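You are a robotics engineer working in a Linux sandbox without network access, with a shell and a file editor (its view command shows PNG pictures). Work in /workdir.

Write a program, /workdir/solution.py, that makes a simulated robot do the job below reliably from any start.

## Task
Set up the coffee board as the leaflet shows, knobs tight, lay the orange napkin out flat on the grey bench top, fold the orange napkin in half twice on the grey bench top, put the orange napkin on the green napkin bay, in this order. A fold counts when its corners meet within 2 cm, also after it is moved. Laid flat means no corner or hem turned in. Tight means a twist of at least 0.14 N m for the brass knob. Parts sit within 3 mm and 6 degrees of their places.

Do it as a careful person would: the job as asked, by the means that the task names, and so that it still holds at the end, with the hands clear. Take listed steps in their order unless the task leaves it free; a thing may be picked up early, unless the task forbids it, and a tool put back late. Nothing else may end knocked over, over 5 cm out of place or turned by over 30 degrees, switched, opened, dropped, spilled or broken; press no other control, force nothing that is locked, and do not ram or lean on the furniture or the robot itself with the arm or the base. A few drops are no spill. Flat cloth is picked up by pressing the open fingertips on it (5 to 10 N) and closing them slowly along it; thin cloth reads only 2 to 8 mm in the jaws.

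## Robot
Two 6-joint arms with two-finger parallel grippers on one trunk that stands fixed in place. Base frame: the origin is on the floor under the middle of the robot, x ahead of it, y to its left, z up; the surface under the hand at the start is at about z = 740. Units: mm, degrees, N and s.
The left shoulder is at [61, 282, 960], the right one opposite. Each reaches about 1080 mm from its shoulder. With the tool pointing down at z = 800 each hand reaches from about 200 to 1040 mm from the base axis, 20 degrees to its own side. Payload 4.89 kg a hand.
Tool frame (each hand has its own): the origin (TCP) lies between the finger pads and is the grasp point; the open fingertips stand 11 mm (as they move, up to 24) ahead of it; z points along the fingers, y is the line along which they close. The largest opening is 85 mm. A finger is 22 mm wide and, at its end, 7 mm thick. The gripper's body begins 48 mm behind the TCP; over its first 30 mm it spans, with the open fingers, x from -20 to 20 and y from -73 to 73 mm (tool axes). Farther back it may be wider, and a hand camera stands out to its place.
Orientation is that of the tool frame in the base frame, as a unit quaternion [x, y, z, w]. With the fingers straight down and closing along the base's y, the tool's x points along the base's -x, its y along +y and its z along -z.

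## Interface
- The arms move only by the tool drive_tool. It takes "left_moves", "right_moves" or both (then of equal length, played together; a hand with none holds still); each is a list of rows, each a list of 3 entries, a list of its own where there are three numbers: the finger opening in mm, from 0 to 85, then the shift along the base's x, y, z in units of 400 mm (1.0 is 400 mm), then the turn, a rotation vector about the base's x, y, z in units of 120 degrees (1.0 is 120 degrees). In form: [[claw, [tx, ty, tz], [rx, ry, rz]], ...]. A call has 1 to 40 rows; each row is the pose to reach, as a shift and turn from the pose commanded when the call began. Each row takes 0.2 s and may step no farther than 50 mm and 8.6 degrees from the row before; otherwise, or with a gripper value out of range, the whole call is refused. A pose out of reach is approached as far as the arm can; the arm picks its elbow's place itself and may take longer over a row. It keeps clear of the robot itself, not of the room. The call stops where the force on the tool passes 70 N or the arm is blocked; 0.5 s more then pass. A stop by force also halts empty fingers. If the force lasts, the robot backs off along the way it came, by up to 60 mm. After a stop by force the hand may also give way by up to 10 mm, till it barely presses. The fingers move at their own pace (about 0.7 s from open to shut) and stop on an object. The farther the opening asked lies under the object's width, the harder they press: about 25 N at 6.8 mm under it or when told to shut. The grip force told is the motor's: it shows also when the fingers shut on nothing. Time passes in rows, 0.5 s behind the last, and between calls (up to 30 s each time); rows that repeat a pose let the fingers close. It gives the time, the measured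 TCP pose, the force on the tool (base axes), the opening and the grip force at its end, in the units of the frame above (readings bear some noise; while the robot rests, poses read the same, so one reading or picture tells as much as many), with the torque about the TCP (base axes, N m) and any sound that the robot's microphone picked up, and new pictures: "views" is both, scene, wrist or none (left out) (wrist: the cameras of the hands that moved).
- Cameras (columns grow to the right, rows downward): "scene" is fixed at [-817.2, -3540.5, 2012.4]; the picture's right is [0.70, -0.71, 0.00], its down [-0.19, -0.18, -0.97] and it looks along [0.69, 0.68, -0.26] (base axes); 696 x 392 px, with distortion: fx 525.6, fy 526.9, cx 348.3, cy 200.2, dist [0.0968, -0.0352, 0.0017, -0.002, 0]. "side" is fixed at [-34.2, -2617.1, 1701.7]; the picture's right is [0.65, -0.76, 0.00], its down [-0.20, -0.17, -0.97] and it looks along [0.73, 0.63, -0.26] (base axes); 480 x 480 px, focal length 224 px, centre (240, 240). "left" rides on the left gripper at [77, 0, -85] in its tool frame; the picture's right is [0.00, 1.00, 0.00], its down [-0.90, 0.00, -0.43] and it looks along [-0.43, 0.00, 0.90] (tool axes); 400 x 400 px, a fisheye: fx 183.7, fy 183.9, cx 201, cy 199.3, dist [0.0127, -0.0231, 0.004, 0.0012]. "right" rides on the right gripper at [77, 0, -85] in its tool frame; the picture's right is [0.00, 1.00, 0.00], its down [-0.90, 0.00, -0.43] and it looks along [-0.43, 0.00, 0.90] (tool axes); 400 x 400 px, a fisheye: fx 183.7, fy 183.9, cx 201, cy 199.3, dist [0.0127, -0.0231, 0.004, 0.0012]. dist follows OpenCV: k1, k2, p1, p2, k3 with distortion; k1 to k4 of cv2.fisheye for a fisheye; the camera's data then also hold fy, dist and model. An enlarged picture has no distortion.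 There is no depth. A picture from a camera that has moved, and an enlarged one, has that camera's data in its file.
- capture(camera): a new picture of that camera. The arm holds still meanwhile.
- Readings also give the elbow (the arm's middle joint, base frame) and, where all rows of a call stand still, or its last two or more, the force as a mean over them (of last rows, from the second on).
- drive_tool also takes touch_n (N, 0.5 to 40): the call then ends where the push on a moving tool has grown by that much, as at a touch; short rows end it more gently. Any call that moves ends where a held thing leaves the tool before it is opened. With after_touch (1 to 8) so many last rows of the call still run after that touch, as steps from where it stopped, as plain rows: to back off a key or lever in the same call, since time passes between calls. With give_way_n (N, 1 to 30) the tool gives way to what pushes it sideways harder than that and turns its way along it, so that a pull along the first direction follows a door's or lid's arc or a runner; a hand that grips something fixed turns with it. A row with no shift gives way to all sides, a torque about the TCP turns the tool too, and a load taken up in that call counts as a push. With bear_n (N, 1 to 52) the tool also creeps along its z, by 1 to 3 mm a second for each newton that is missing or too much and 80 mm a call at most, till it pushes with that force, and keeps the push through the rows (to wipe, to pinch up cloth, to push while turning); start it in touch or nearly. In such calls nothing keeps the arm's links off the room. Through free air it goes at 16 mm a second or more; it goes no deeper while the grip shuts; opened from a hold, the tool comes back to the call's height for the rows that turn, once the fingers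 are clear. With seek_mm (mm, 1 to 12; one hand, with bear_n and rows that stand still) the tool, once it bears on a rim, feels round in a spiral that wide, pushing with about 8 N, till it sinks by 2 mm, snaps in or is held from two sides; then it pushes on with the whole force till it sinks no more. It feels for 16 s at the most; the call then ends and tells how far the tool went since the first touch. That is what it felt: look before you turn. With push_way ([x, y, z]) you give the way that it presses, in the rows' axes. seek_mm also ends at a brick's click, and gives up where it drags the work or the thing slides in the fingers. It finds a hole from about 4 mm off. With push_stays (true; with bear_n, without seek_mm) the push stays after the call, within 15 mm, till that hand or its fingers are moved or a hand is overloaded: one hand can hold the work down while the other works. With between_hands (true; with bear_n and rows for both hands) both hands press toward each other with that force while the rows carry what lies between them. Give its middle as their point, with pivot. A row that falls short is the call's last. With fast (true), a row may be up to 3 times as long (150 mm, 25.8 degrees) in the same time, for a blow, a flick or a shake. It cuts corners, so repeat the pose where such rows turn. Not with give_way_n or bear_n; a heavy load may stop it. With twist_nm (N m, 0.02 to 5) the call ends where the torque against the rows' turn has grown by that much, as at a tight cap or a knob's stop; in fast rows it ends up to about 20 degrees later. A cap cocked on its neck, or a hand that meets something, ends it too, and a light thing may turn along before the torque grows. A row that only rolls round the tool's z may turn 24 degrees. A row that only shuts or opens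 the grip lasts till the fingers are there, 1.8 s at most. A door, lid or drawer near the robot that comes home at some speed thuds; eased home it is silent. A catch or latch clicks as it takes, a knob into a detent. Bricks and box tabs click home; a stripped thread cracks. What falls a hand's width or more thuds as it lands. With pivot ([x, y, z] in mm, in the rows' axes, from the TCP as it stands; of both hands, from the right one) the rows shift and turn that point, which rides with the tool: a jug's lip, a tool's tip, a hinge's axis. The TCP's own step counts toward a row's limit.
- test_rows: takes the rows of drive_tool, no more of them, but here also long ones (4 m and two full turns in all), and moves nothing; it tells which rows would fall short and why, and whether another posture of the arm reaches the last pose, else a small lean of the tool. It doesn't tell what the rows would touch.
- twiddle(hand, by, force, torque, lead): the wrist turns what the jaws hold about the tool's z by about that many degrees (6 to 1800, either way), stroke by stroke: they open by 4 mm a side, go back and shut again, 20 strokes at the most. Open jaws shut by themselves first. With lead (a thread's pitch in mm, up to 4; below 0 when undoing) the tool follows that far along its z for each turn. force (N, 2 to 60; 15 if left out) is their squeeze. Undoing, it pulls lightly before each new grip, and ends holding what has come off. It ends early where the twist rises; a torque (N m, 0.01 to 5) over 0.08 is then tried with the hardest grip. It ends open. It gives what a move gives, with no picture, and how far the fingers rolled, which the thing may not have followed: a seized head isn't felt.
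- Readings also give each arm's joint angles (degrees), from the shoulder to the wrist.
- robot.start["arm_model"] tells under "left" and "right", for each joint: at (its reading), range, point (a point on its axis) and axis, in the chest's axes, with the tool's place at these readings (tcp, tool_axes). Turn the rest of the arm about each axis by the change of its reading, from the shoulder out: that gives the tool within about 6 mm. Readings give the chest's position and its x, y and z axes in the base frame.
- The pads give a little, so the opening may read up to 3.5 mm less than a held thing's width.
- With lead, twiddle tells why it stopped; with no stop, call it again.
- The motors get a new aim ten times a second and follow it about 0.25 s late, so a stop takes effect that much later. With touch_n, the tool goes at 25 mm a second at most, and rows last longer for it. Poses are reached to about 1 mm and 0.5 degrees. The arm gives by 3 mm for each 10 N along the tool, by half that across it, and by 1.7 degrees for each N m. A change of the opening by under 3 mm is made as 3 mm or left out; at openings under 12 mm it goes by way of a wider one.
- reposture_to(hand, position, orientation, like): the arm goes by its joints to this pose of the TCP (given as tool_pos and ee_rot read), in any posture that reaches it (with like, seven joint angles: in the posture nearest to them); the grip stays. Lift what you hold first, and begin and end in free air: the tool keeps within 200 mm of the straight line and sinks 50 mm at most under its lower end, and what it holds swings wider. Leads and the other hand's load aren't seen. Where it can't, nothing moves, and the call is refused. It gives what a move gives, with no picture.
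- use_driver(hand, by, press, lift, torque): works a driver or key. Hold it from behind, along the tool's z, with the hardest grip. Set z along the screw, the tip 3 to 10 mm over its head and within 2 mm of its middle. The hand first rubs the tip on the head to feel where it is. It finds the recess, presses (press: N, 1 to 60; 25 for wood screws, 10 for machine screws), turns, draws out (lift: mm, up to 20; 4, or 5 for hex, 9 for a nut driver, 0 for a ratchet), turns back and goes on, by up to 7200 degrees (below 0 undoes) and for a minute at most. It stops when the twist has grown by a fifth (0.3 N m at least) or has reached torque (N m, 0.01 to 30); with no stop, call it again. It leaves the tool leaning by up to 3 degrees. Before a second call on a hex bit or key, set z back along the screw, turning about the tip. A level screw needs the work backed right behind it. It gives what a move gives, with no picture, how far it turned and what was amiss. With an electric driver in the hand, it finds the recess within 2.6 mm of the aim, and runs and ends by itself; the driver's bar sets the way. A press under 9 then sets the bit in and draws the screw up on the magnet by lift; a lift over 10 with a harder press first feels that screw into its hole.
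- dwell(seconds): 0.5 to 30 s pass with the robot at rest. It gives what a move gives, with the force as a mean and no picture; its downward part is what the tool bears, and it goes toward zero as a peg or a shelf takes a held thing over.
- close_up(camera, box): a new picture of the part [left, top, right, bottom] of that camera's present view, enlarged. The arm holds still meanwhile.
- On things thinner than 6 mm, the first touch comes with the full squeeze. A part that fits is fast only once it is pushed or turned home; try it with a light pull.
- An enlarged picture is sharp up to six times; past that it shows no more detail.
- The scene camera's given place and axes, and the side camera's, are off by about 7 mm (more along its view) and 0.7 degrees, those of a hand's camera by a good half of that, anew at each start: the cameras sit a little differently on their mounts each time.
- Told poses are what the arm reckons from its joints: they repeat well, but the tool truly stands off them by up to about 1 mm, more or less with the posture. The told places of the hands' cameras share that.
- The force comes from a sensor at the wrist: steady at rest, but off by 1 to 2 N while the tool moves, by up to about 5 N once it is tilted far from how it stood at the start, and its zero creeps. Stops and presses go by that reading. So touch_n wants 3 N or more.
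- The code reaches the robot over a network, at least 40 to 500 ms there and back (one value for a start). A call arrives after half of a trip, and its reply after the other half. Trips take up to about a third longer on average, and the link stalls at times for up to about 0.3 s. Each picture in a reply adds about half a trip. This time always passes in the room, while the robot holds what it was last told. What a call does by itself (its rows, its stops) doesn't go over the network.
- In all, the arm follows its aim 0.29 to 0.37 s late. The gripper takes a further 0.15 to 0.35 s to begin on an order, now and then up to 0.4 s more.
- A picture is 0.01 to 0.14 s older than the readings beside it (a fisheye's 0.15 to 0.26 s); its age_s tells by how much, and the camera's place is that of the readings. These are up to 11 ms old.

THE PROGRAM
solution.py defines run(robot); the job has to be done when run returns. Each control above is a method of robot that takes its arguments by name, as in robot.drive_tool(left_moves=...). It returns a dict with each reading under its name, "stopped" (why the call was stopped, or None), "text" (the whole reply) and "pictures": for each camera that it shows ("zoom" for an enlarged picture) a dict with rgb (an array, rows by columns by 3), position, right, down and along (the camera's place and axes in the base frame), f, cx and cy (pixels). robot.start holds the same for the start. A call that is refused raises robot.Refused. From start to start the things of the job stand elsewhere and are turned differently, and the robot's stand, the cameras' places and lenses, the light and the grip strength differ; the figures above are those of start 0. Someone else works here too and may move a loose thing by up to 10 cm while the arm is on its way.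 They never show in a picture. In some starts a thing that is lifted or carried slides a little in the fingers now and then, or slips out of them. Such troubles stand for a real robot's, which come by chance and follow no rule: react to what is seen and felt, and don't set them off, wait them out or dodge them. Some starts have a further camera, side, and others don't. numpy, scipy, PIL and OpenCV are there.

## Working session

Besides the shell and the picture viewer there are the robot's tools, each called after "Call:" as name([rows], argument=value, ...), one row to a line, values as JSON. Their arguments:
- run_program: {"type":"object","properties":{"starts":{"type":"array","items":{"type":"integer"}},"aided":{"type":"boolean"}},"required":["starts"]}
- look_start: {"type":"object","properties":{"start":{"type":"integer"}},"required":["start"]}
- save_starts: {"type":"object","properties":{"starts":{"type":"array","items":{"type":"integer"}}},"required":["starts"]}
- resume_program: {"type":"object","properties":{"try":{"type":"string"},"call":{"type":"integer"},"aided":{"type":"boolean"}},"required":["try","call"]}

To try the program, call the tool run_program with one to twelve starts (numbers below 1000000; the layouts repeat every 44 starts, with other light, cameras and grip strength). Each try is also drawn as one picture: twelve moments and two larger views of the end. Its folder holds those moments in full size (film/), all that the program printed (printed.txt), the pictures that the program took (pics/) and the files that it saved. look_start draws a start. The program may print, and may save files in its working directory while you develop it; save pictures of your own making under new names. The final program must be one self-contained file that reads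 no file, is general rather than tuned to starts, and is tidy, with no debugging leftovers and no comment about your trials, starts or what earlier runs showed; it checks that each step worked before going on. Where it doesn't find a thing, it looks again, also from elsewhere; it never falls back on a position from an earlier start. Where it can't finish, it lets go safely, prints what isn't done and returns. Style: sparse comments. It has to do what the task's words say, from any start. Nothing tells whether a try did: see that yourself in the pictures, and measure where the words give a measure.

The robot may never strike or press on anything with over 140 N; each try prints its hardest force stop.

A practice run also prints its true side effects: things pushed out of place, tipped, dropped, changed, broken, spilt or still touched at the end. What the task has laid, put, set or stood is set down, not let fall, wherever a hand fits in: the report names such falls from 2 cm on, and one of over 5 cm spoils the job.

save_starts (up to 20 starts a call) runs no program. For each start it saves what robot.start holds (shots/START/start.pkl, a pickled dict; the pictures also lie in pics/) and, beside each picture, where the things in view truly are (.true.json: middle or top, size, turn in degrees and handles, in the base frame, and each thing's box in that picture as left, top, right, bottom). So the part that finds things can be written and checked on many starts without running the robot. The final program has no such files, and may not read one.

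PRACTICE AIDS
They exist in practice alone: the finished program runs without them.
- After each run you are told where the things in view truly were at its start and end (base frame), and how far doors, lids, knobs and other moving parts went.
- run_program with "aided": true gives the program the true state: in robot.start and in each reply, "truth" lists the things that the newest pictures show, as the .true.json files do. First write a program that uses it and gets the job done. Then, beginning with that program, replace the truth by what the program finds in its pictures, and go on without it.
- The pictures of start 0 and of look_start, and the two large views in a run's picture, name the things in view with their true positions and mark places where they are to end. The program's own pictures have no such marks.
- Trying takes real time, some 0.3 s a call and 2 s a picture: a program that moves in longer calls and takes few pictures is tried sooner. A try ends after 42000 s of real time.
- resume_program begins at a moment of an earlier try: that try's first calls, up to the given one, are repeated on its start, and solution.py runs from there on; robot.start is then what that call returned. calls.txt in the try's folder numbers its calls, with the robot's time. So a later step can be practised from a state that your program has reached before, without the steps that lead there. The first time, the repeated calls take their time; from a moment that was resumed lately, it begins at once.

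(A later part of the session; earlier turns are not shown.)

```bash
cd /workdir && cat src/h_cloth.py && cat src/j_job.py
```

```text
# ---------------------------------------------------------------- seeing cloth

SIDE = 272.0
QUARTERS = np.array([(-1, 1, 0), (1, 1, 0), (1, -1, 0), (-1, -1, 0)], float)  # near left, far left, far right, near right


def largest(mask):
    labels, count = ndimage.label(ndimage.binary_opening(mask))
    return ndimage.binary_fill_holes(labels == np.bincount(labels[labels > 0]).argmax()) if count else labels > 0


class Sheet:
    """The napkin as some pictures show it, laid out on the level that it lies on."""

    def __init__(self, scene, views, centre, reach=330, board=None):
        self.views, self.grid = views, Grid.around(centre, reach, 1.5)
        self.level = BENCH + (12 if board else 2)
        points = self.grid.points(self.level)
        ground = np.abs(board.place.local(points) - BAY)[..., :2].max(-1) < 88 if board else points[..., 0] > scene.front + 5
        seen = [scene.open_to(view, points, [board]) & ground for view in views]
        self.masks = [largest(known & (likeness(view.tones(points), "orange") > 0.9)) for view, known in zip(views, seen)]
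        self.mask = largest(np.any(self.masks, 0) & np.all([mask | ~known for mask, known in zip(self.masks, seen)], 0))
        self.share = self.mask.sum() * (self.grid.pitch / SIDE) ** 2
        if self.share < 0.04:
            raise Trouble("the napkin is not where it was")
        fringe = ndimage.binary_dilation(self.mask, iterations=2)
        self.overhangs, self.cut = (fringe & ~ground).sum() > 10, (fringe & ground & ~np.any(seen, 0)).sum() > 10
        self.depths = ndimage.distance_transform_edt(self.mask) * self.grid.pitch
        self.middle = at(points[self.mask].mean(0), BENCH)
        cells = max(cv2.findContours(self.mask.astype(np.uint8), cv2.RETR_EXTERNAL, cv2.CHAIN_APPROX_NONE)[0], key=len)[:, 0]
        line = self.grid.place(ndimage.gaussian_filter1d(cells[:, ::-1].astype(float), 1.0, 0, mode="wrap"), BENCH)
        run = np.cumsum(norm(line - np.roll(line, 1, 0)))
        line = np.column_stack([np.interp(np.arange(0, run[-1], 2.0), run, c, period=run[-1]) for c in line.T])
        self.outline = line if np.cross(line, np.roll(line, -1, 0))[:, 2].sum() > 0 else line[::-1]
        centre, size, angle = cv2.minAreaRect(line[:, :2].astype(np.float32))
        self.place = Place(at(centre, BENCH), wrap(angle, 90))
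        self.size = np.array(size[::-1] if round((angle - self.place.yaw) / 90) % 2 else size)

    def depth(self, points):
        """How far points lie inside the outline."""
        return self.grid.read(self.depths, np.reshape(points, (-1, 3)))

    def angles(self, span):
        """The outline's inner angle at each of its points, between its neighbours this far away."""
        ahead, behind = (np.roll(self.outline, by, 0) - self.outline for by in (-span // 2, span // 2))
        return (heading(behind.T) - heading(ahead.T)) % 360

    def tips(self):
        """Where on the outline it comes to a point, and at what angle."""
        angles = (self.angles(16) + self.angles(40)) / 2
        index = np.flatnonzero((angles < 150) & (angles <= ndimage.minimum_filter1d(angles, 25, mode="wrap")))
        return index, angles[index]

    def corner(self, guess, outward):
        """The farthest point of the cloth in that direction near the guess; two pictures give its height."""
        found = []
        for view, mask in zip(self.views, self.masks):
            points = self.grid.place(np.argwhere(mask), self.level)
            points = points[norm((points - guess)[:, :2]) < 50]
            if len(points):
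                far = points @ outward
                point = points[far > far.max() - 1.5].mean(0) + 0.7 * outward
                if view.shows(ring(point, 7, 8)).all():
                    found.append((point, (view.eye - point) / (view.eye[2] - self.level)))
        if not found:
            raise Trouble("a corner of the napkin is hidden")
        (a, up_a), (b, up_b) = found[0], found[-1]
        rise = np.clip((a - b) @ (up_b - up_a) / ((up_b - up_a) @ (up_b - up_a) + 1e-3), -1, 25)
        return (a + b + rise * (up_a + up_b)) / 2

    def corners(self):
        outwards = unit(self.place.rot.apply(QUARTERS))
        return np.array([self.corner(self.outline[(self.outline @ outward).argmax()], outward) for outward in outwards])

    def chamfers(self):
        """How far each corner falls short of the point where its two hems would meet."""
        shorts = []
        for outward in unit(self.place.rot.apply(QUARTERS)):
            line = np.roll(self.outline, -(self.outline @ outward).argmax(), 0)
            hems = line[9:24], line[-24:-9]
            normals = [np.cross(hem[-1] - hem[0], UP)[:2] for hem in hems]
            meeting = np.linalg.lstsq(normals, [normal @ hem.mean(0)[:2] for normal, hem in zip(normals, hems)], rcond=0.05)[0]
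            shorts.append((meeting - line[0, :2]) @ outward[:2])
        return np.array(shorts)

    def squareness(self):
        """The shortest side, and the bluntest corner's angle."""
        index = (self.outline @ self.place.rot.apply(QUARTERS).T).argmax(0)
        corners = self.outline[index]
        return norm(corners - np.roll(corners, 1, 0)).min(), self.angles(30)[index].max()


def gape(view, corner, bearing):
    """How far apart the layers' corners lie in a close view from outside, in which each hem shows as a dark line."""
    points = Grid.around(corner, 60, 0.25).points(corner[2])
    lines = 1.7 * ndimage.gaussian_laplace(np.log(view.rgb[..., 0] + 10), 1.3)
    tones = ndimage.gaussian_filter(view.tones(points), (1, 1, 0))
    cloth = largest(view.shows(points) & (tones[..., 1] > 0.3) & (tones[..., 1] + tones[..., 2] > -0.15))
    top = largest(ndimage.binary_erosion(cloth & (view.sample(view.project(points), lines) < 0.02), iterations=2))
    if not top.any():
        raise Trouble("the napkin's corners are hidden")
    tips = np.array([points[layer][(points[layer] @ way(bearing + by)).argmax()] + blur * way(bearing)
                     for layer, by, blur in ((cloth, -25, 0), (cloth, 0, 0), (cloth, 25, 0), (top, 0, 1.5))])
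    gape.last = cloth, top, tips  #dev
    gaped(view, bearing, norm(tips[:, None] - tips).max())  #dev
    return norm(tips[:, None] - tips).max()


# ---------------------------------------------------------------- moving the hands on cloth

def fingertips(point, height=0.0, opening=0.0):
    """The TCP that puts the upright fingertips this high over a point of the bench."""
    return at(point, BENCH + height + tip(opening))


def bulk(hand, pos, turn, opening=0.0):
    """The hand, wrist and forearm as balls (x, y, z, radius)."""
    rot, half = frame(*turn), opening / 2
    balls = np.array([(0, 0, 10, 14 + half), (0, 0, -35, 36 + half), (0, 39 + half / 4, -62, 27), (0, -39 - half / 4, -62, 27),
                      (-35, 0, -100, 28), (45, 0, -100, 28), (80, 0, -100, 26), (0, 0, -150, 48), (0, 0, -hand.length, 64)], float)
    balls[:, :3] = rot.apply(balls[:, :3]) + pos
    joint = hand.posture(pos, rot)[3]
    back = unit(hand.base + 450 * UP - joint)
    arm = [(*point, 62) for point in ((joint + balls[-1, :3]) / 2, joint, joint + 110 * back, joint + 220 * back)]
    return np.r_[balls, arm]


def hands_apart(poses, opening):
    """The gap between the two arms in these poses."""
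    a, b = (bulk(hand, pos, turn, opening) for hand, (pos, turn) in poses.items())
    return (norm(a[:, None, :3] - b[:, :3]) - a[:, None, 3] - b[:, 3]).min()


def arm_room(scene, hand, pos, turn):
    """The gap between the wrist or forearm and the nearest thing."""
    balls = bulk(hand, pos, turn)[7:]
    return min((np.hypot(*np.maximum(thing.gaps(balls[:, :3]), 0)) - balls[:, 3:]).min() for thing in scene.things)


def move(stops, step=48.0):
    """Takes one hand or both through their stops, and makes sure that they got there."""
    hand, options = next(iter(stops)), dict(step=step, on_cloth=True)
    guarded(hand.bot.together(*map(stops.get, hand.bot.hands), **options) if len(stops) == 2 else hand.go(*stops[hand], **options))
    for hand, own in stops.items():
        goals = [stop[0] for stop in own if stop[0] is not None]
        if goals and norm(hand.pos - goals[-1]) > 12:
            log('SHORT', hand.name, hand.pos, goals[-1], hand.turn, hand.bot.now[hand.name + '_joint angles'])  #dev
            raise Trouble(f"the {hand.name} hand did not get to its place")


def bring(scene, poses, opening):
    """Brings one hand or both to poses (position, turn); an idle hand makes way."""
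    for hand in [hand for hand in poses if hand.other not in poses and hand.other.claw > 0]:
        if abs(hand.other.pos[1] - poses[hand][0][1]) < 400 or abs(hand.other.pos[1] - hand.pos[1]) < 250:
            park(scene, hand.other)
    move({hand: way_to(scene, hand, pos, turn, opening) for hand, (pos, turn) in poses.items()})


def clings(hand):
    """Whether cloth hangs from the open fingers: it then shows under the same fingertip whichever way the hand faces."""
    under = np.array([dots((-10, 0, 10), side * np.array([30, 42, 54]), z) for side in (1, -1) for z in (30, 45, 60)])
    shares = []
    for yaw in (140, 70, 0):
        move({hand: [(None, (yaw * hand.side, 0)), (None,), (None,)]})
        tones = picture(hand).tones(tool(hand).world(under.reshape(2, -1, 3)))
        shares.append(((likeness(tones, "orange") > 0.9) & (tones[..., 1] + tones[..., 2] > -0.15)).mean(1))
    log('   clings', hand.name, np.array(shares).T.ravel())  #dev
    return np.min(shares, 0).max() > 0.2


def unsnag(scene, hand):
    """Trails the clinging napkin on the bench, and draws the finger out lengthwise while the other hand holds it."""
    outward, inward = np.array([0, hand.side, 0]), -90 * hand.side
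    scene.napkin = spot = workplace(scene) - [0, 70, 0] - 55 * outward
    park(scene, hand.other)
    move({hand: [(within_reach(hand, fingertips(spot + by * outward, height), (inward, 0)), (inward, 0), 0)
                 for by, height in ((-115, 380), (-115, 250), (145, 25))]}, step=30)
    held(scene, 'trailed')  #dev
    pinch(scene, {hand.other: (spot, -inward)}, 56)
    hand.go((spot + 140 * (outward + UP), (inward, 45), 30), (spot + 300 * (outward + UP),), step=10)
    held(scene, 'pulled')  #dev
    move({hand.other: [(None, None, 40)] + [(None,)] * 4})
    stand_up(scene.bot.hands)


def look(scene, reach=240):
    """Finds the napkin on the bench, with one camera on either side above it."""
    spots = [(scene.front + 170, scene.one(BOARD).place.pos[1] + y) for y in (-400, -650, -150, 100)]
    for _ in range(8):
        centre = at(scene.napkin, BENCH)
        above = at(np.maximum(centre + [20, 0, 0], [scene.front + 100, -np.inf, 0]), 1040)
        bring(scene, {hand: (within_reach(hand, above + [0, 150 * hand.side, 0], (0, 0)), (0, 0)) for hand in scene.bot.hands}, 85)
        try:
            sheet = Sheet(scene, [close_up(hand, ring(centre, reach)) for hand in scene.bot.hands], centre, reach + 90)
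        except Trouble:
            sheet = None
        lying = sheet and np.all(sheet.masks, 0).sum() > 0.7 * np.any(sheet.masks, 0).sum()
        snagged = [hand for hand in scene.bot.hands if not lying and clings(hand)]
        if snagged:
            unsnag(scene, snagged[0])
        elif sheet:
            scene.napkin = sheet.middle
            if not sheet.cut or reach > 300:
                return sheet
        elif reach > 300:
            scene.napkin, spots = spots[0], spots[1:] + spots[:1]
        reach = min(reach + 110, 320)
    raise Lost("the napkin is not to be found on the bench")


def touch_down(scene, pins, opening, height=50, level=0.0):
    """Stands the fingertips just over the cloth; pins gives each hand its point and yaw."""
    bring(scene, {hand: (fingertips(point, level + height), (yaw, 0)) for hand, (point, yaw) in pins.items()}, opening)
    for hand in pins:
        hand.tare = (hand.tare + np.clip(hand.force[2], -1.5, 4)) / 2  # the force sensor's zero creeps
    move({hand: [(fingertips(point, level + 3, opening),), (None,)] for hand, (point, _) in pins.items()}, step=20)


def bear(paths, force):
    """Presses down along paths of (opening, level shift, turn)."""
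    for hand, rows in paths.items():
        hand.claw, hand.turn[0] = float(rows[-1][0]), hand.turn[0] + rows[-1][2]
    moves = {hand.name + "_moves": [[float(claw), list(at(shift, 0) / 400), [0, 0, turn / 120]] for claw, shift, turn in rows]
             for hand, rows in paths.items()}
    guarded(hand.bot.call("drive_tool", **moves, bear_n=force + np.mean([hand.tare for hand in paths])))


def lift_off(hands, height=60):
    move({hand: [(hand.pos + 14 * UP,), (hand.pos + height * UP,)] for hand in hands}, step=15)


def ramp(count):
    """Shares of a move in so many steps, with a rest before and after."""
    count = int(np.clip(np.ceil(count), 1, 35))
    return np.r_[0, 0, 0, np.arange(1, count + 1) / count, 1, 1]


def slide(scene, sheet, centre, goal, turn=0.0):
    """Presses on the napkin and takes it along: its point centre goes to the goal, and it turns about it."""
    def moved(points, share):
        return centre + (goal - centre) * share + spin(turn * share).apply(points - centre)

    centre, goal, best = at(centre, BENCH), at(goal, BENCH), (-np.inf,)
    spots = sheet.grid.points(BENCH)[::5, ::5][sheet.mask[::5, ::5]]
    lead = (spots - sheet.middle) @ (goal - centre) / (norm(goal - centre) + 3 * abs(turn) + 1e-6)
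    room = np.min([thing.gaps(spots)[0].min(-1) for thing in scene.things], 0)
    for yaw in np.arange(-75, 91, 15.0):
        firm = np.min([sheet.depth(spots + by * way(yaw + 90)) for by in (-44, 44)], 0)
        merit = 4 * np.minimum(firm, 24) + 5 * np.minimum(room, 70) + 0.3 * lead - 0.2 * norm(spots - sheet.middle)
        merit -= abs(yaw + turn / 2) / 30 + 5 * np.maximum(scene.front + 22 + 44 * abs(way(yaw + turn)[1]) - moved(spots, 1)[:, 0], 0)
        best = max(best, (merit.max(), yaw, merit.argmax()))
    yaw, spot = best[1], spots[best[2]]
    poses = [(fingertips(moved(spot, share), 3, 80), (yaw + turn * share, 0)) for share in np.linspace(0, 1, 12)]
    hand = max(scene.bot.hands, key=lambda hand: min(hand.posture(pos, frame(*lean))[0] for pos, lean in poses))
    blocked = np.isinf([scene.crowding(body(hand, *pose, 80)) for pose in poses])
    if blocked.any():
        if not blocked[0]:
            pinch(scene, {hand: (spot, yaw)}, 56)
        raise Trouble("the napkin has to be lifted past something")
    touch_down(scene, {hand: (spot, yaw)}, 80, 75)
    count = int(norm(goal - centre) / 330) + 1
    for part in range(count):
        shares = (part + ramp(max(norm(moved(spot, 1) - spot) / 10, abs(turn) / 6) / count)) / count
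        bear({hand: [(80, moved(spot, share) - moved(spot, shares[0]), turn * (share - shares[0])) for share in shares]}, 4.5)
    lift_off([hand])
    scene.napkin, scene.hems = moved(sheet.middle, 1), scene.hems + turn


def pull(scene, paths, turns):
    """Both hands press on the napkin and take two of its points along their paths, turning as they go."""
    hands = scene.bot.hands
    touch_down(scene, {hand: (path[0], -turns[-1] / 2) for hand, path in zip(hands, paths)}, 16)
    bear({hand: [(16, point - path[0], turn) for point, turn in zip(path, turns)] for hand, path in zip(hands, paths)}, 5)
    log('  pull', turns[-1], [hand.force for hand in hands])  #dev
    lift_off(hands)


def wipe_hem(scene, sheet):
    """Slides the near hem over the bench's edge and back, which unrolls whatever is tucked under it."""
    hand, centre = scene.bot.right, sheet.place.pos
    for lead, goal in ((-25, scene.front + sheet.size[0] / 2 - 65), (sheet.size[0] / 2 - 55, workplace(scene)[0])):
        shift = np.array([goal - centre[0], 0, 0])
        touch_down(scene, {hand: (centre + [lead, 0, 0], 0)}, 80)
        bear({hand: [(80, s * shift, 0) for s in ramp(norm(shift) / 11)]}, 4)
        lift_off([hand])
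        scene.napkin = centre = centre + shift


def has_cloth(hand):
    return hand.claw == 0 and 0.7 < hand.width < 14


def check_cloth(hands):
    if not all(map(has_cloth, hands)):
        raise Trouble("the napkin slipped out of the fingers")


def pinch(scene, nips, opening, level=0.0, force=7.0):
    """Gathers the cloth under the fingertips; where there is room the inner finger stays, so as not to pull against the other hand."""
    inward = {hand: way(yaw - 90 * hand.side) for hand, (_, yaw) in nips.items()}
    creep = (len(nips) - 1) / 2
    while creep > 0 and hands_apart({hand: (fingertips(point + creep * opening * inward[hand]), (yaw, 0))
                                     for hand, (point, yaw) in nips.items()}, 0) < 0:
        creep -= 0.0625
    touch_down(scene, nips, opening, level=level)
    claws = [opening] * 5 + list(range(opening - 4, 2, -4)) + [0] * 4
    bear({hand: [(claw, inward[hand] * (opening - claw) * creep, 0) for claw in claws] for hand in nips}, force)
    move({hand: [(hand.pos + 14 * UP,), (None,)] for hand in nips}, step=7)
    log('  pinch', opening, creep, [(hand.name, hand.width, hand.force[1]) for hand in nips])  #dev


def tauten(bot, most):
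    """Draws the hands apart until the cloth between them is tight; tells how far they went in all."""
    across, before = unit(at(bot.left.pos - bot.right.pos, 0)), norm(bot.left.pos - bot.right.pos)
    steps = np.linspace(0, most / 2, int(np.clip(most / 4, 2, 40)) + 1)[1:]
    bot.call("drive_tool", **{hand.name + "_moves": [[0, list(across * hand.side * step / 400), [0, 0, 0]] for step in steps]
                              for hand in bot.hands}, touch_n=3)
    log('  taut', before, norm(bot.left.pos - bot.right.pos), [(hand.width, hand.force[1]) for hand in bot.hands])  #dev
    return norm(bot.left.pos - bot.right.pos) - before


def carry(bot, stops, step=35.0):
    """Moves the cloth between the upright hands through stops (x, y, fingertip height), turning it to face ahead."""
    across, middle = at(bot.left.pos - bot.right.pos, 0), (bot.left.pos + bot.right.pos) / 2
    now, paths = np.r_[middle - fingertips((0, 0)), heading(across) - 90], {hand: [] for hand in bot.hands}
    first = now[3]
    for stop in stops:
        goal = np.r_[stop, 0]
        for state in np.linspace(now, goal, int(abs(now[3]) / 12) + 2)[1:]:
            for hand in bot.hands:
                point = at(state, 0) + hand.side * norm(across) / 2 * way(state[3] + 90)
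                paths[hand].append((fingertips(point, state[2]), (hand.turn[0] + state[3] - first, 0)))
        now = goal
    move({hand: path + [(None,)] for hand, path in paths.items()}, step=step)


def slip_out(hand, opened):
    """Opens the fingers to this stop, and draws them lengthwise from under the cloth."""
    move({hand: [opened] + [(None,)] * 3})
    move({hand: [(hand.pos - hand.rot.apply(50 * UP),)]}, step=12)


def stand_up(hands):
    move({hand: [(at(hand.pos, max(hand.pos[2], 900)),), (at(hand.pos, max(hand.pos[2], 960)), (0, 0, 0))] for hand in hands})


# ---------------------------------------------------------------- gripping cloth by its faces

def sidelong(hand, point, height, flip=0.0, opening=0.0):
    """The stop that puts the lower pad's tip there, the hand lying along the bench's edge; flip 1 turns it over."""
    across = np.interp(point[1] * hand.side, (-190, -90), (1, 0))  # reaching across, the wrist nears the bench and its stop
    turn = (-hand.side * (76 + 28 * flip), 54 - 5 * across, -hand.side * (90 + (165 - 12 * across) * flip))
    below = frame(*turn[:2]).apply([opening / 2, 0, tip(opening)])
    return at(point, BENCH + height) - below, turn, opening


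def scoop(scene, corners, depth):
    """Takes corners that hang over the bench's front edge between the pads; tells where the pads' tips are."""
    tips = {hand: np.array([scene.front - 13, corner[1] - hand.side * depth, BENCH]) for hand, corner in corners.items()}
    clear = {hand: point + [0, hand.side * (depth + 25), 0] for hand, point in tips.items()}
    halfway = {hand: (at(point + [20, 45 * hand.side, 0], 900), (-41 * hand.side, 25, -45 * hand.side)) for hand, point in clear.items()}
    bring(scene, halfway, 78)
    move({hand: [sidelong(hand, point, 50, 0, 78), (None,)] for hand, point in clear.items()}, step=40)
    move({hand: [sidelong(hand, clear[hand], -44, 0, 78), sidelong(hand, point, -44, 0, 78), (None,)]
          for hand, point in tips.items()}, step=15)
    move({hand: [sidelong(hand, point, 0, 0, 78), (None,)] +
          [sidelong(hand, point, 2, 0, opening) for opening in (64, 50, 37, 24, 12, 0, 0, 0, 0)]
          for hand, point in tips.items()}, step=8)
    log('  scoop', [(hand.width, hand.force) for hand in tips])  #dev
    if not all(map(has_cloth, tips)):
        move({hand: [sidelong(hand, point, 0, 0, 78)] * 4 + [sidelong(hand, point, -30, 0, 78)] for hand, point in tips.items()}, step=15)
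        raise Trouble("a corner of the napkin missed the pads")
    return tips
# ---------------------------------------------------------------- the whole job

def clear_bench(scene):
    """Sets the post holder aside if it stands where the napkin is to lie."""
    holder, line = scene.one(HOLDER), scene.front + 350
    follow_holder(scene)
    scene.note_cloth(picture(scene.bot.right))
    depth = np.ptp(holder.place.world(HOLDER.shell)[:, 0]) / 2
    if holder.place.pos[0] - depth < line:
        spots = [at((line + depth + 10, holder.place.pos[1] - by), BENCH) for by in range(0, 250, 50)]
        relocate(scene, holder, [Place(spot, holder.place.yaw) for spot in spots if scene.room_for(holder, spot, holder.place.yaw) > 15])


def let_go(scene):
    """Lowers whatever a hand still holds until it bears, opens the hand and takes it up."""
    for hand in scene.bot.hands:
        if hand.claw <= hand.width - 0.7 and hand.pos[2] < 1150:
            hand.go((at(hand.pos, BENCH + 30),), step=5, touch_n=5)
        hand.grip(min(hand.width + 16, 85))
        hand.go((at(hand.pos, max(hand.pos[2], 1000)),), (None, (0, 0), 85), step=20)


def tidy_up(scene):
    for holder in [holder for holder in scene.all(HOLDER) if holder.home is not None]:
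        relocate(scene, holder, [holder.home])
    for hand in scene.bot.hands:
        park(scene, hand)


def carry_out(scene, job, *steps):
    """Does the steps of one part of the job; if it cannot, it says so."""
    try:
        for step in steps:
            step(scene)
            log('DONE', step.__name__, scene.bot.now['time'])  #dev
            step is set_up_board and board_done(scene)  #dev
    except (Trouble, Lost, ValueError, IndexError, cv2.error) as reason:
        log('TROUBLE', repr(reason), '' if isinstance(reason, (Trouble, Lost)) else traceback.format_exc()[-900:])  #dev
        print(f"Not done: {job} ({reason}).")
        return False
    return True


def run(robot):
    scene = Scene(Bot(robot))
    napkin = "laying the napkin flat, folding it twice and putting it on its bay"
    if not (carry_out(scene, f"setting up the coffee board, {napkin}", survey, set_up_board)
            and carry_out(scene, napkin, clear_bench, fold_and_stow)):
        carry_out(scene, "letting go", let_go)
    if not carry_out(scene, "tidying up", tidy_up):
        carry_out(scene, "letting go", let_go)
```

View /workdir/dev/s093a.png

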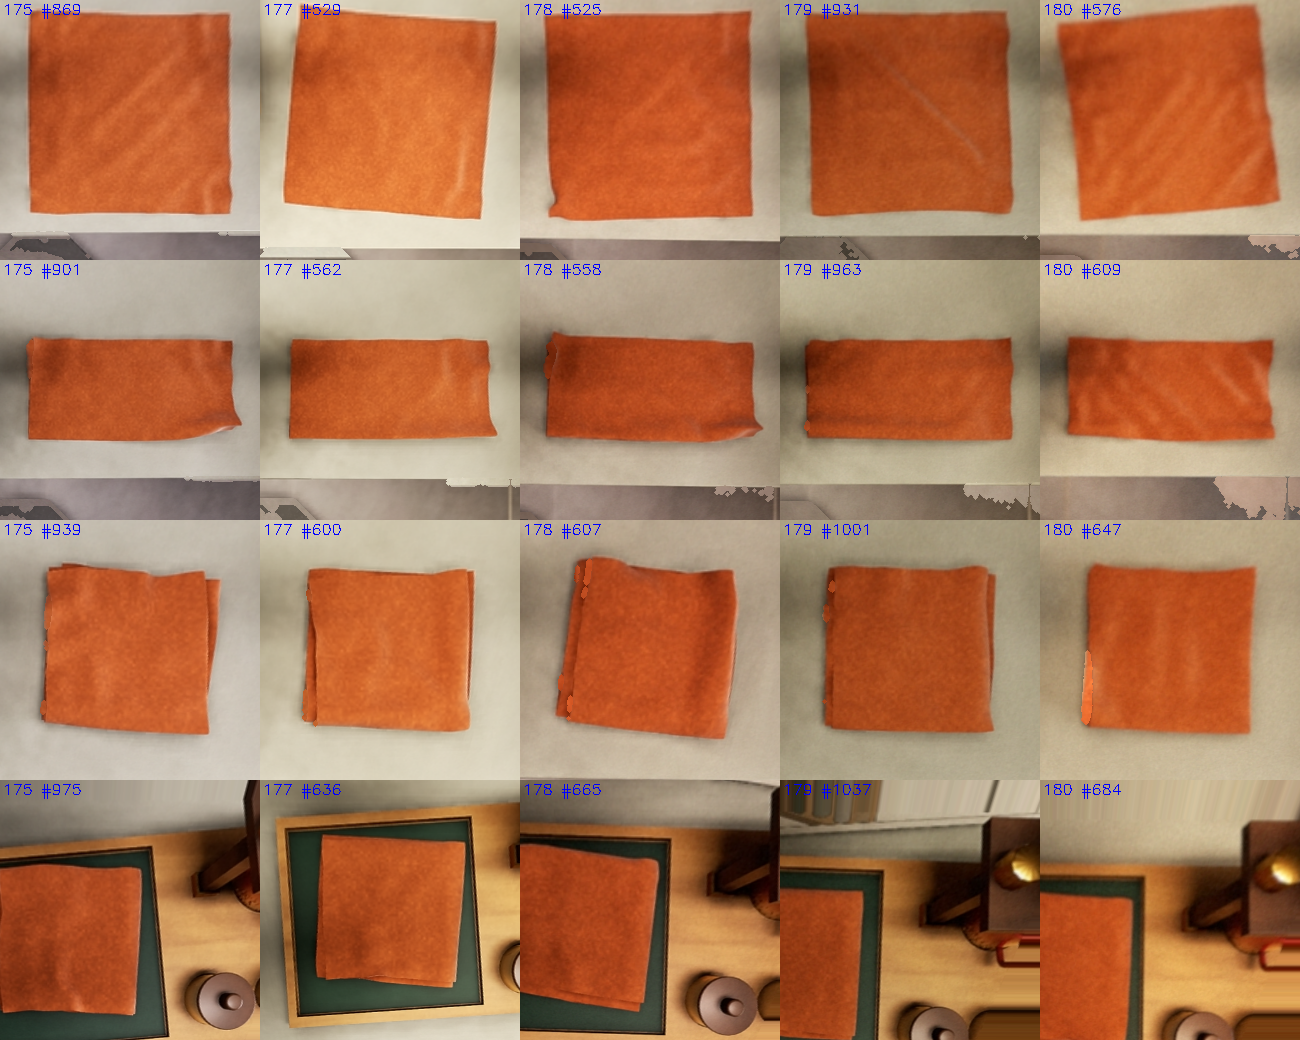

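View /workdir/dev/s093b.png

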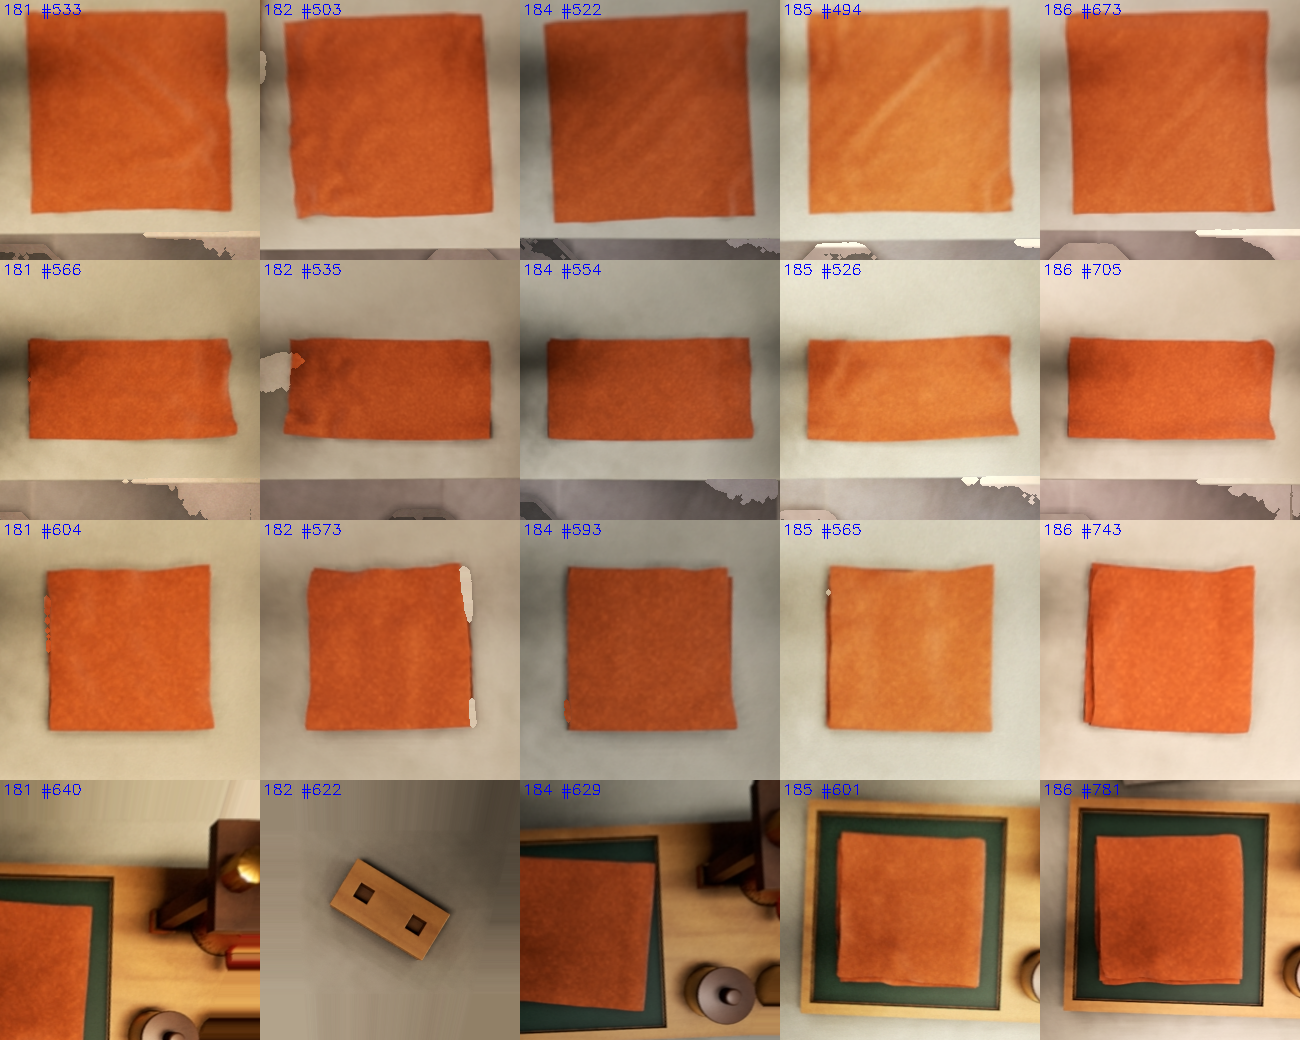

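```bash
cd /workdir && cat src/f_moves.py && cat dev/final.py dev/ed.py && cat runs/092_start169/printed.txt runs/093_start183/printed.txt runs/093_start176/printed.txt; ls runs/093_start176 | head; wc -l runs/093_start176/calls.txt
```

```text
# ---------------------------------------------------------------- moving about

def within_reach(hand, pos, turn):
    pos = np.array(pos, float)
    for _ in range(80):
        if hand.posture(pos, frame(*turn))[0] > 4:
            break
        pos += 5 * unit(at(hand.base - pos, 0)) * (1 if norm((pos - hand.base)[:2]) > 600 else -1)
    return pos


def guarded(reply):
    if reply["stopped"]:
        raise Trouble(f"a move was stopped: {reply['stopped']}")


def way_to(scene, hand, goal, turn, opening=None, load=None):
    """Stops that lead up, across and down to the goal, no higher than the things on the way demand."""
    start, goal = hand.pos, np.asarray(goal, float)
    turns = np.array((list(turn) + [0.0, 0.0])[:3]) + dots((0, 10, -10), (0,), 0)
    turn = hand.unwound(start, hand.turn, goal, min(turns, key=lambda turn: abs(hand.posture(goal, frame(*turn))[1]) > 171))
    level = 0.0
    for s in np.linspace(0, 1, int(max(norm((goal - start)[:2]) / 15, np.abs(turn - hand.turn).max() / 10)) + 2):
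        pos, lean = at(start + (goal - start) * s, 900), hand.turn + (turn - hand.turn) * s
        level = max(level, 900 + scene.headroom(body(hand, pos, lean, max(hand.width, opening or 0)), [load]))
        if load is not None:
            slide = np.clip(load.kind.height - load.kind.depth, 18, 32)
            level = max(level, 900 + scene.headroom(load.kind.hull(Place(pos, frame(*lean)) * load.held), [load], slide))
    high = [at(start, max(level, start[2])), at(goal, max(level, goal[2]))]
    return [(within_reach(hand, high[0], hand.turn),), (within_reach(hand, high[1], turn), turn, opening), (goal,), (None,), (None,)]


def travel(scene, hand, goal, turn, opening=None, load=None):
    guarded(hand.go(*way_to(scene, hand, goal, turn, opening, load)))
    if norm(hand.pos - goal) > 45:
        hand.turn[0] = heading(hand.rot.apply([0, 1, 0])) - 90
        raise Trouble(f"the {hand.name} hand did not get to its place")


def park(scene, hand):
    """Takes a hand out of the other's way."""
    spot = np.array([430.0, 90 + hand.side * 560, 1010.0])
    if norm(hand.pos - spot) > 30:
        travel(scene, hand, spot, (0, 0), 85)


def look_over(scene, hand, spot, yaw=0.0, z=1080.0):
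    """Holds the camera high over a spot, or as near to that as the arm reaches."""
    park(scene, hand.other)
    turn = (yaw, np.interp(spot[0], (600, 700), (0, 10)))
    travel(scene, hand, within_reach(hand, at(spot, z) + 60 * way(yaw), turn), turn, 85)


def calibrate(scene, hand):
    """Finds how the camera really sits on the hand, from several views of the board."""
    board = scene.one(BOARD)
    park(scene, hand.other)
    middle, views = board.place.world([93, 0, 16]), []
    for yaw, offset in ((0, (-40, 60, 290)), (75, (10, 70, 190)), (150, (-70, 30, 240)), (-75, (-30, -110, 230)),
                        (0, (20, -90, 180)), (-150, (-90, -10, 210))):
        pos = within_reach(hand, middle + offset, (yaw, 0))
        if hand.reaches(pos, (yaw, 0), 0):
            travel(scene, hand, pos, (yaw, 0), 85)
            views.append(close_up(hand, ring(middle, 125)))
            keep('cal', views[-1])  #dev
    for start in [board.place.pos, *ring(board.place.pos, 9, 6), *ring(board.place.pos, 18, 10)]:
        place = fit(BOARD.edges, Place(start, board.place.rot), views, [8, 8, 0, 0, 0, 2], (9, 7, 5, 4, 3, 2, 1.2, 0.8, 0.5), mount=True)
        log('calibrated', hand.name, hand.mount, place.pos, place.yaw, np.array([support(BOARD.edges, place, v) for v in views]))  #dev
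        if np.mean([support(BOARD.edges, place, view) for view in views]) > 0.8:
            board.place = place
            return True
        hand.mount = np.zeros(6)
    return False


def find_all(scene, kinds=COUNTS):
    """Looks from one place after another until none of these kinds is missing."""
    left, right = scene.bot.hands
    spots = [(left, (700, 300), 0), (right, (780, -120), 0), (left, (600, 560), 20), (right, (620, -150), -20),
             (left, (620, 80), -20), (right, (850, 0), 50), (right, (850, -300), -50), (left, (800, 620), 40),
             (left, (520, 300), 0), (left, (560, 720), 0), (right, (520, -50), 0)]
    for hand, spot, yaw in spots:
        if not set(kinds) & set(scene.missing()):
            break
        look_over(scene, hand, spot, yaw)
        scene.scan(hand, kinds)
    log('missing', [k.name for k in scene.missing() if k in kinds])  #dev


import glob,re,ast,builtins
out=[]
for f in sorted(glob.glob('/workdir/src/*.py')):
    out.append('\n'.join(l for l in open(f).read().split('\n') if not l.rstrip().endswith('#dev')).strip('\n'))
s='\n\n\n'.join(out)+'\n'
t=ast.parse(s)
defined={n.id for n in ast.walk(t) if isinstance(n,ast.Name) and isinstance(n.ctx,ast.Store)}|{n.name for n in ast.walk(t) if isinstance(n,(ast.FunctionDef,ast.ClassDef,ast.ExceptHandler))}|{a.arg for a in ast.walk(t) if isinstance(a,ast.arg)}|{(a.asname or a.name) for a in ast.walk(t) if isinstance(a,ast.alias)}
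used={n.id for n in ast.walk(t) if isinstance(n,ast.Name) and isinstance(n.ctx,ast.Load)}|{n.attr for n in ast.walk(t) if isinstance(n,ast.Attribute)}
print('undefined',{n.id for n in ast.walk(t) if isinstance(n,ast.Name)}-defined-set(dir(builtins)))
print('unused',defined-used)
for fn in [n for n in ast.walk(t) if isinstance(n,ast.FunctionDef)]:
    st={n.id for n in ast.walk(fn) if isinstance(n,ast.Name) and isinstance(n.ctx,ast.Store)}|{n.name for n in ast.walk(fn) if isinstance(n,ast.ExceptHandler) and n.name}|{a.arg for a in fn.args.args}
    ld={n.id for n in ast.walk(fn) if isinstance(n,ast.Name) and isinstance(n.ctx,ast.Load)}
    if st-ld-{'_','self'}: print(' unused in',fn.name,st-ld-{'_','self'})
print(len(s.split('\n')),'lines; longest',max(map(len,s.split('\n'))))
open('/workdir/solution.py','w').write(s)
import os
def sub(f,a,b):
    f='/workdir/'+f if os.path.exists('/workdir/'+f) else '/workdir/src/'+f
    s=open(f).read(); assert s.count(a)==1,(f,a,s.count(a)); open(f,'w').write(s.replace(a,b))
Not done: setting up the coffee board, laying the napkin flat, folding it twice and putting it on its bay (the dripper is not to be found on the bench).
Not done: setting up the coffee board, laying the napkin flat, folding it twice and putting it on its bay (the knob could not be put in its place).
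calls.txt
film
film.png
pics
printed.txt
solution.py
1575 runs/093_start176/calls.txt
```

```bash
cd /workdir && cat dev/seq.py && sed -n 1,230p src/a_core.py
```

```text
import sys
exec(open('/workdir/dev/pv.py').read())
run=sys.argv[1]; n=int(sys.argv[2]); ims=[]
names=sorted(int(os.path.basename(f).split('_')[0]) for f in glob.glob(f'/workdir/runs/{run}/pics/*_zoom.png'))
for k in [n for n in names if n>400 and n-1 not in names]:
    v=pv(run,k)
    if v.eye[2]>1100 and k+1 in names:
        w=pv(run,k+1); g=Grid.around((v.eye+w.eye)/2+[60,0,0],195,2.6); im=v.sample(v.project(g.points(742)))[:150,:150][::-1,::-1,::-1].astype(np.uint8).copy()
    else: im=cv2.resize(bgr(v),(150,150),interpolation=cv2.INTER_AREA)
    cv2.putText(im,f'#{k}',(2,14),0,.5,(255,0,0),1); ims.append(im)
print(len(ims)); ims=ims[-n:]; ims+=[ims[0]*0]*(-len(ims)%12)
cv2.imwrite('/workdir/dev/m2.png',np.vstack([np.hstack(ims[i:i+12]) for i in range(0,len(ims),12)]))
"""Sets up the coffee board, then flattens, folds and stows the napkin, by wrist cameras and touch."""
import itertools
import re

import cv2
import numpy as np
from scipy import ndimage
from scipy.spatial.transform import Rotation as Rot

UP = np.array([0.0, 0.0, 1.0])
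DOWN = Rot.from_quat([0, 1, 0, 0])
BENCH = 740.0


class Trouble(Exception):
    """A step did not work, but may if it is tried again."""


class Lost(Exception):
    """The job cannot be finished."""


# ---------------------------------------------------------------- geometry

def norm(v):
    return np.linalg.norm(v, axis=-1)


def unit(v):
    v = np.asarray(v, float)
    return v / (norm(v)[..., None] + 1e-12)


def wrap(angle, period=360.0):
    return (angle + period / 2) % period - period / 2


def heading(v):
    return np.degrees(np.arctan2(v[1], v[0]))


def way(angle):
    a = np.radians(angle)
    return np.stack([np.cos(a), np.sin(a), np.zeros_like(a)], -1)


def at(p, z):
    return np.array([p[0], p[1], z], float)


def spin(angle):
    return Rot.from_euler("z", angle, degrees=True)


def frame(yaw, tilt=0.0, roll=0.0):
    """Tool orientation: the camera faces yaw, and the fingers lean that way by tilt."""
    return spin(yaw) * Rot.from_euler("y", -tilt, degrees=True) * DOWN * spin(roll)


def turn_of(rot):
    """The yaw, tilt and roll of a leaning tool."""
    fingers = rot.apply(UP)
    turn = (heading(fingers), np.degrees(np.arccos(-fingers[2])))
    return *turn, heading((frame(*turn).inv() * rot).apply([1, 0, 0]))


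# ---------------------------------------------------------------- arms

def tip(opening):
    """How far the fingertips stand ahead of the TCP."""
    return np.sqrt(57.15 ** 2 - (opening / 2 - 5) ** 2) - 32.2


class Hand:
    def __init__(self, bot, name):
        self.bot, self.name = bot, name
        self.side = 1 if name == "left" else -1
        model = bot.now["arm_model"][name]
        point, axis = np.array(model["point"]), np.array(model["axis"])
        self.base = point[0] + np.array(bot.now["chest position"])
        flat = point - np.outer(point @ axis[1], axis[1])
        self.span = norm(flat[3] - flat[1]) + norm(flat[4] - flat[3])
        self.offset = abs((point[6] - point[0]) @ axis[1])
        self.link = abs((point[6] - point[5]) @ axis[5])
        self.length = abs((np.array(model["tcp"]) - point[5]) @ axis[6])
        self.turn = np.array([heading(self.rot.apply([-1, 0, 0])), 0.0, 0.0])
        self.claw, self.tare = 85.0, 0.0
        self.mount, self.white = np.zeros(6), None

    @property
    def pos(self):
        return np.array(self.bot.now[self.name + "_tool_pos"], float)

    @property
    def rot(self):
        return Rot.from_quat(self.bot.now[self.name + "_ee_rot"])

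    @property
    def width(self):
        return self.bot.now[self.name + "_gripper_width"]

    @property
    def force(self):
        return np.array(self.bot.now[self.name + "_contact_force"], float)

    @property
    def other(self):
        return self.bot.right if self.side > 0 else self.bot.left

    def posture(self, pos, rot):
        """Reach to spare (mm), last joint's angle, wrist's side bend and the first wrist joint's place."""
        x, _, z = rot.as_matrix().T
        wrist = pos - self.length * z - self.base
        swing = heading(wrist) + self.side * np.degrees(np.arcsin(min(1.0, self.offset / norm(wrist[:2]))))
        ahead, across = way(swing), way(swing + 90)
        link = unit(np.cross(z, across))
        joint = wrist - self.link * link
        stretch = np.hypot(joint @ ahead, joint[2])
        roll = np.degrees(np.arctan2(np.cross(-link, x) @ z, -link @ x))
        bend = np.degrees(np.arcsin(z @ across))
        return min(self.span - stretch, stretch - 230), roll, bend, self.base + joint - (joint @ across) * across

    def reaches(self, pos, turn, spare=6.0):
        slack, roll, bend, _ = self.posture(np.asarray(pos, float), frame(*turn))
        return slack > spare and abs(roll) < 170 and abs(bend) < 62

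    def unwound(self, start, turn0, pos, turn):
        """The yaw to turn to, counted the way round that the last joint allows."""
        best = None
        for extra in (0, 360, -360):
            goal = np.array([turn0[0] + wrap(turn[0] - turn0[0]) + extra, turn[1], turn[2]])
            rolls = [self.posture(start + (pos - start) * s, frame(*(turn0 + (goal - turn0) * s)))[1]
                     for s in np.linspace(0, 1, 9)]
            worst = np.abs(np.degrees(np.unwrap(np.radians(rolls)))).max()
            if best is None or worst < best[0] - 1:
                best = (worst, goal)
        return best[1]

    def plan(self, stops, step=48.0, rows=None):
        """Rows through the stops; a stop is (position, turn or None, opening or None)."""
        pos, turn, out = self.pos, self.turn.copy(), []
        lag = (self.rot * frame(*turn).inv()).as_rotvec()
        for k, stop in enumerate(stops):
            goal, aim, claw = (list(stop) + [None, None])[:3]
            goal = pos if goal is None else np.asarray(goal, float)
            aim = turn if aim is None else self.unwound(pos, turn, goal, (list(aim) + [0.0, 0.0])[:3])
            self.claw = self.claw if claw is None else float(np.clip(claw, 0, 85))
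            change = np.abs(aim - turn)
            upright = max(abs(aim[1]), abs(turn[1])) < 1e-6 and norm(goal - pos) < 1e-6 and not lag.any()
            angle = np.hypot(change[0] + change[2], change[1]) + np.degrees(norm(lag))
            n = int(max(1, np.ceil(norm(goal - pos) / step), np.ceil(angle / (22 if upright else 8.3))))
            n = rows[k] if rows else n
            for s in np.arange(1, n + 1) / n:
                out.append((self.claw, pos + (goal - pos) * s,
                            Rot.from_rotvec(lag * (1 - s)) * frame(*(turn + (aim - turn) * s))))
            pos, turn, lag = goal, aim, np.zeros(3)
        self.turn = turn
        return out

    def go(self, *stops, step=48.0, **options):
        return self.bot.drive({self: self.plan(stops, step)}, **options)

    def shift(self, by, rows=1, claw=None, **options):
        """A straight move counted from the commanded pose, for use in contact."""
        self.claw = self.claw if claw is None else float(np.clip(claw, 0, 85))
        moves = [[self.claw, list(np.asarray(by, float) * k / rows / 400), [0, 0, 0]] for k in range(1, rows + 1)]
        return self.bot.call("drive_tool", **{self.name + "_moves": moves}, **options)

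    def grip(self, claw):
        self.shift([0, 0, 0], 2, claw)
        return self.width


class Bot:
    def __init__(self, robot):
        self.robot, self.now = robot, dict(robot.start)
        self.left, self.right = Hand(self, "left"), Hand(self, "right")
        self.hands, self.deadline = (self.left, self.right), 9000.0

    def call(self, name, **arguments):
        if self.now["time"] > self.deadline:
            self.deadline = np.inf
            raise Lost("it takes too long")
        try:
            reply = getattr(self.robot, name)(**arguments)
        except self.robot.Refused as refusal:
            raise Trouble(f"the robot refused {name}: {refusal}") from refusal
        self.now.update(reply)
        trace(self, name, arguments, reply)  #dev
        return reply

    def drive(self, plans, on_cloth=False, **options):
        """Plays planned rows of one or both hands; cloth that brushes off a finger does not end the move."""
        base = {hand: (hand.pos, hand.rot) for hand in plans}
        total, first = max(len(rows) for rows in plans.values()), 0
        while True:
            moves, last = {hand: [] for hand in plans}, first
            while last < total and last - first < 40:
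                rows = {hand: rows[min(last, len(rows) - 1)] for hand, rows in plans.items()}
                turns = {hand: (row[2] * base[hand][1].inv()).as_rotvec(degrees=True) for hand, row in rows.items()}
                if max(norm(t) for t in turns.values()) > 168:
                    break
                for hand, row in rows.items():
                    moves[hand].append([row[0], list((row[1] - base[hand][0]) / 400), list(turns[hand] / 120)])
                last += 1
            reply = self.call("drive_tool", **{hand.name + "_moves": rows for hand, rows in moves.items()}, **options)
            brushed = re.search(r"row (\d+).*left the tool", reply["stopped"] or "")
            if on_cloth and brushed:
                first, base = min(first + int(brushed[1]), last) - 1, {hand: (hand.pos, hand.rot) for hand in plans}
            elif last >= total or reply["stopped"]:
                return reply
            else:
                first, base = last, {hand: rows[min(last, len(rows)) - 1][1:] for hand, rows in plans.items()}

    def together(self, left, right, step=48.0, **options):
        """Both hands pass their stops at the same moments."""
        counts = []
        for k in range(1, len(left) + 1):
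            lengths = []
            for hand, stops in zip(self.hands, (left, right)):
                kept = hand.turn, hand.claw
                before = len(hand.plan(stops[:k - 1], step))
                hand.turn, hand.claw = kept
                lengths.append(len(hand.plan(stops[:k], step)) - before)
                hand.turn, hand.claw = kept
            counts.append(max(lengths))
        return self.drive({self.left: self.left.plan(left, rows=counts),
                           self.right: self.right.plan(right, rows=counts)}, **options)
```

```bash
cd /workdir && python3 dev/seq.py 093_start176 96 && tail -2 runs/093_start176/calls.txt | cut -c1-150
```

```text
148
1574 3618.9 s close_up
1575 3622.5 s drive_tool
```

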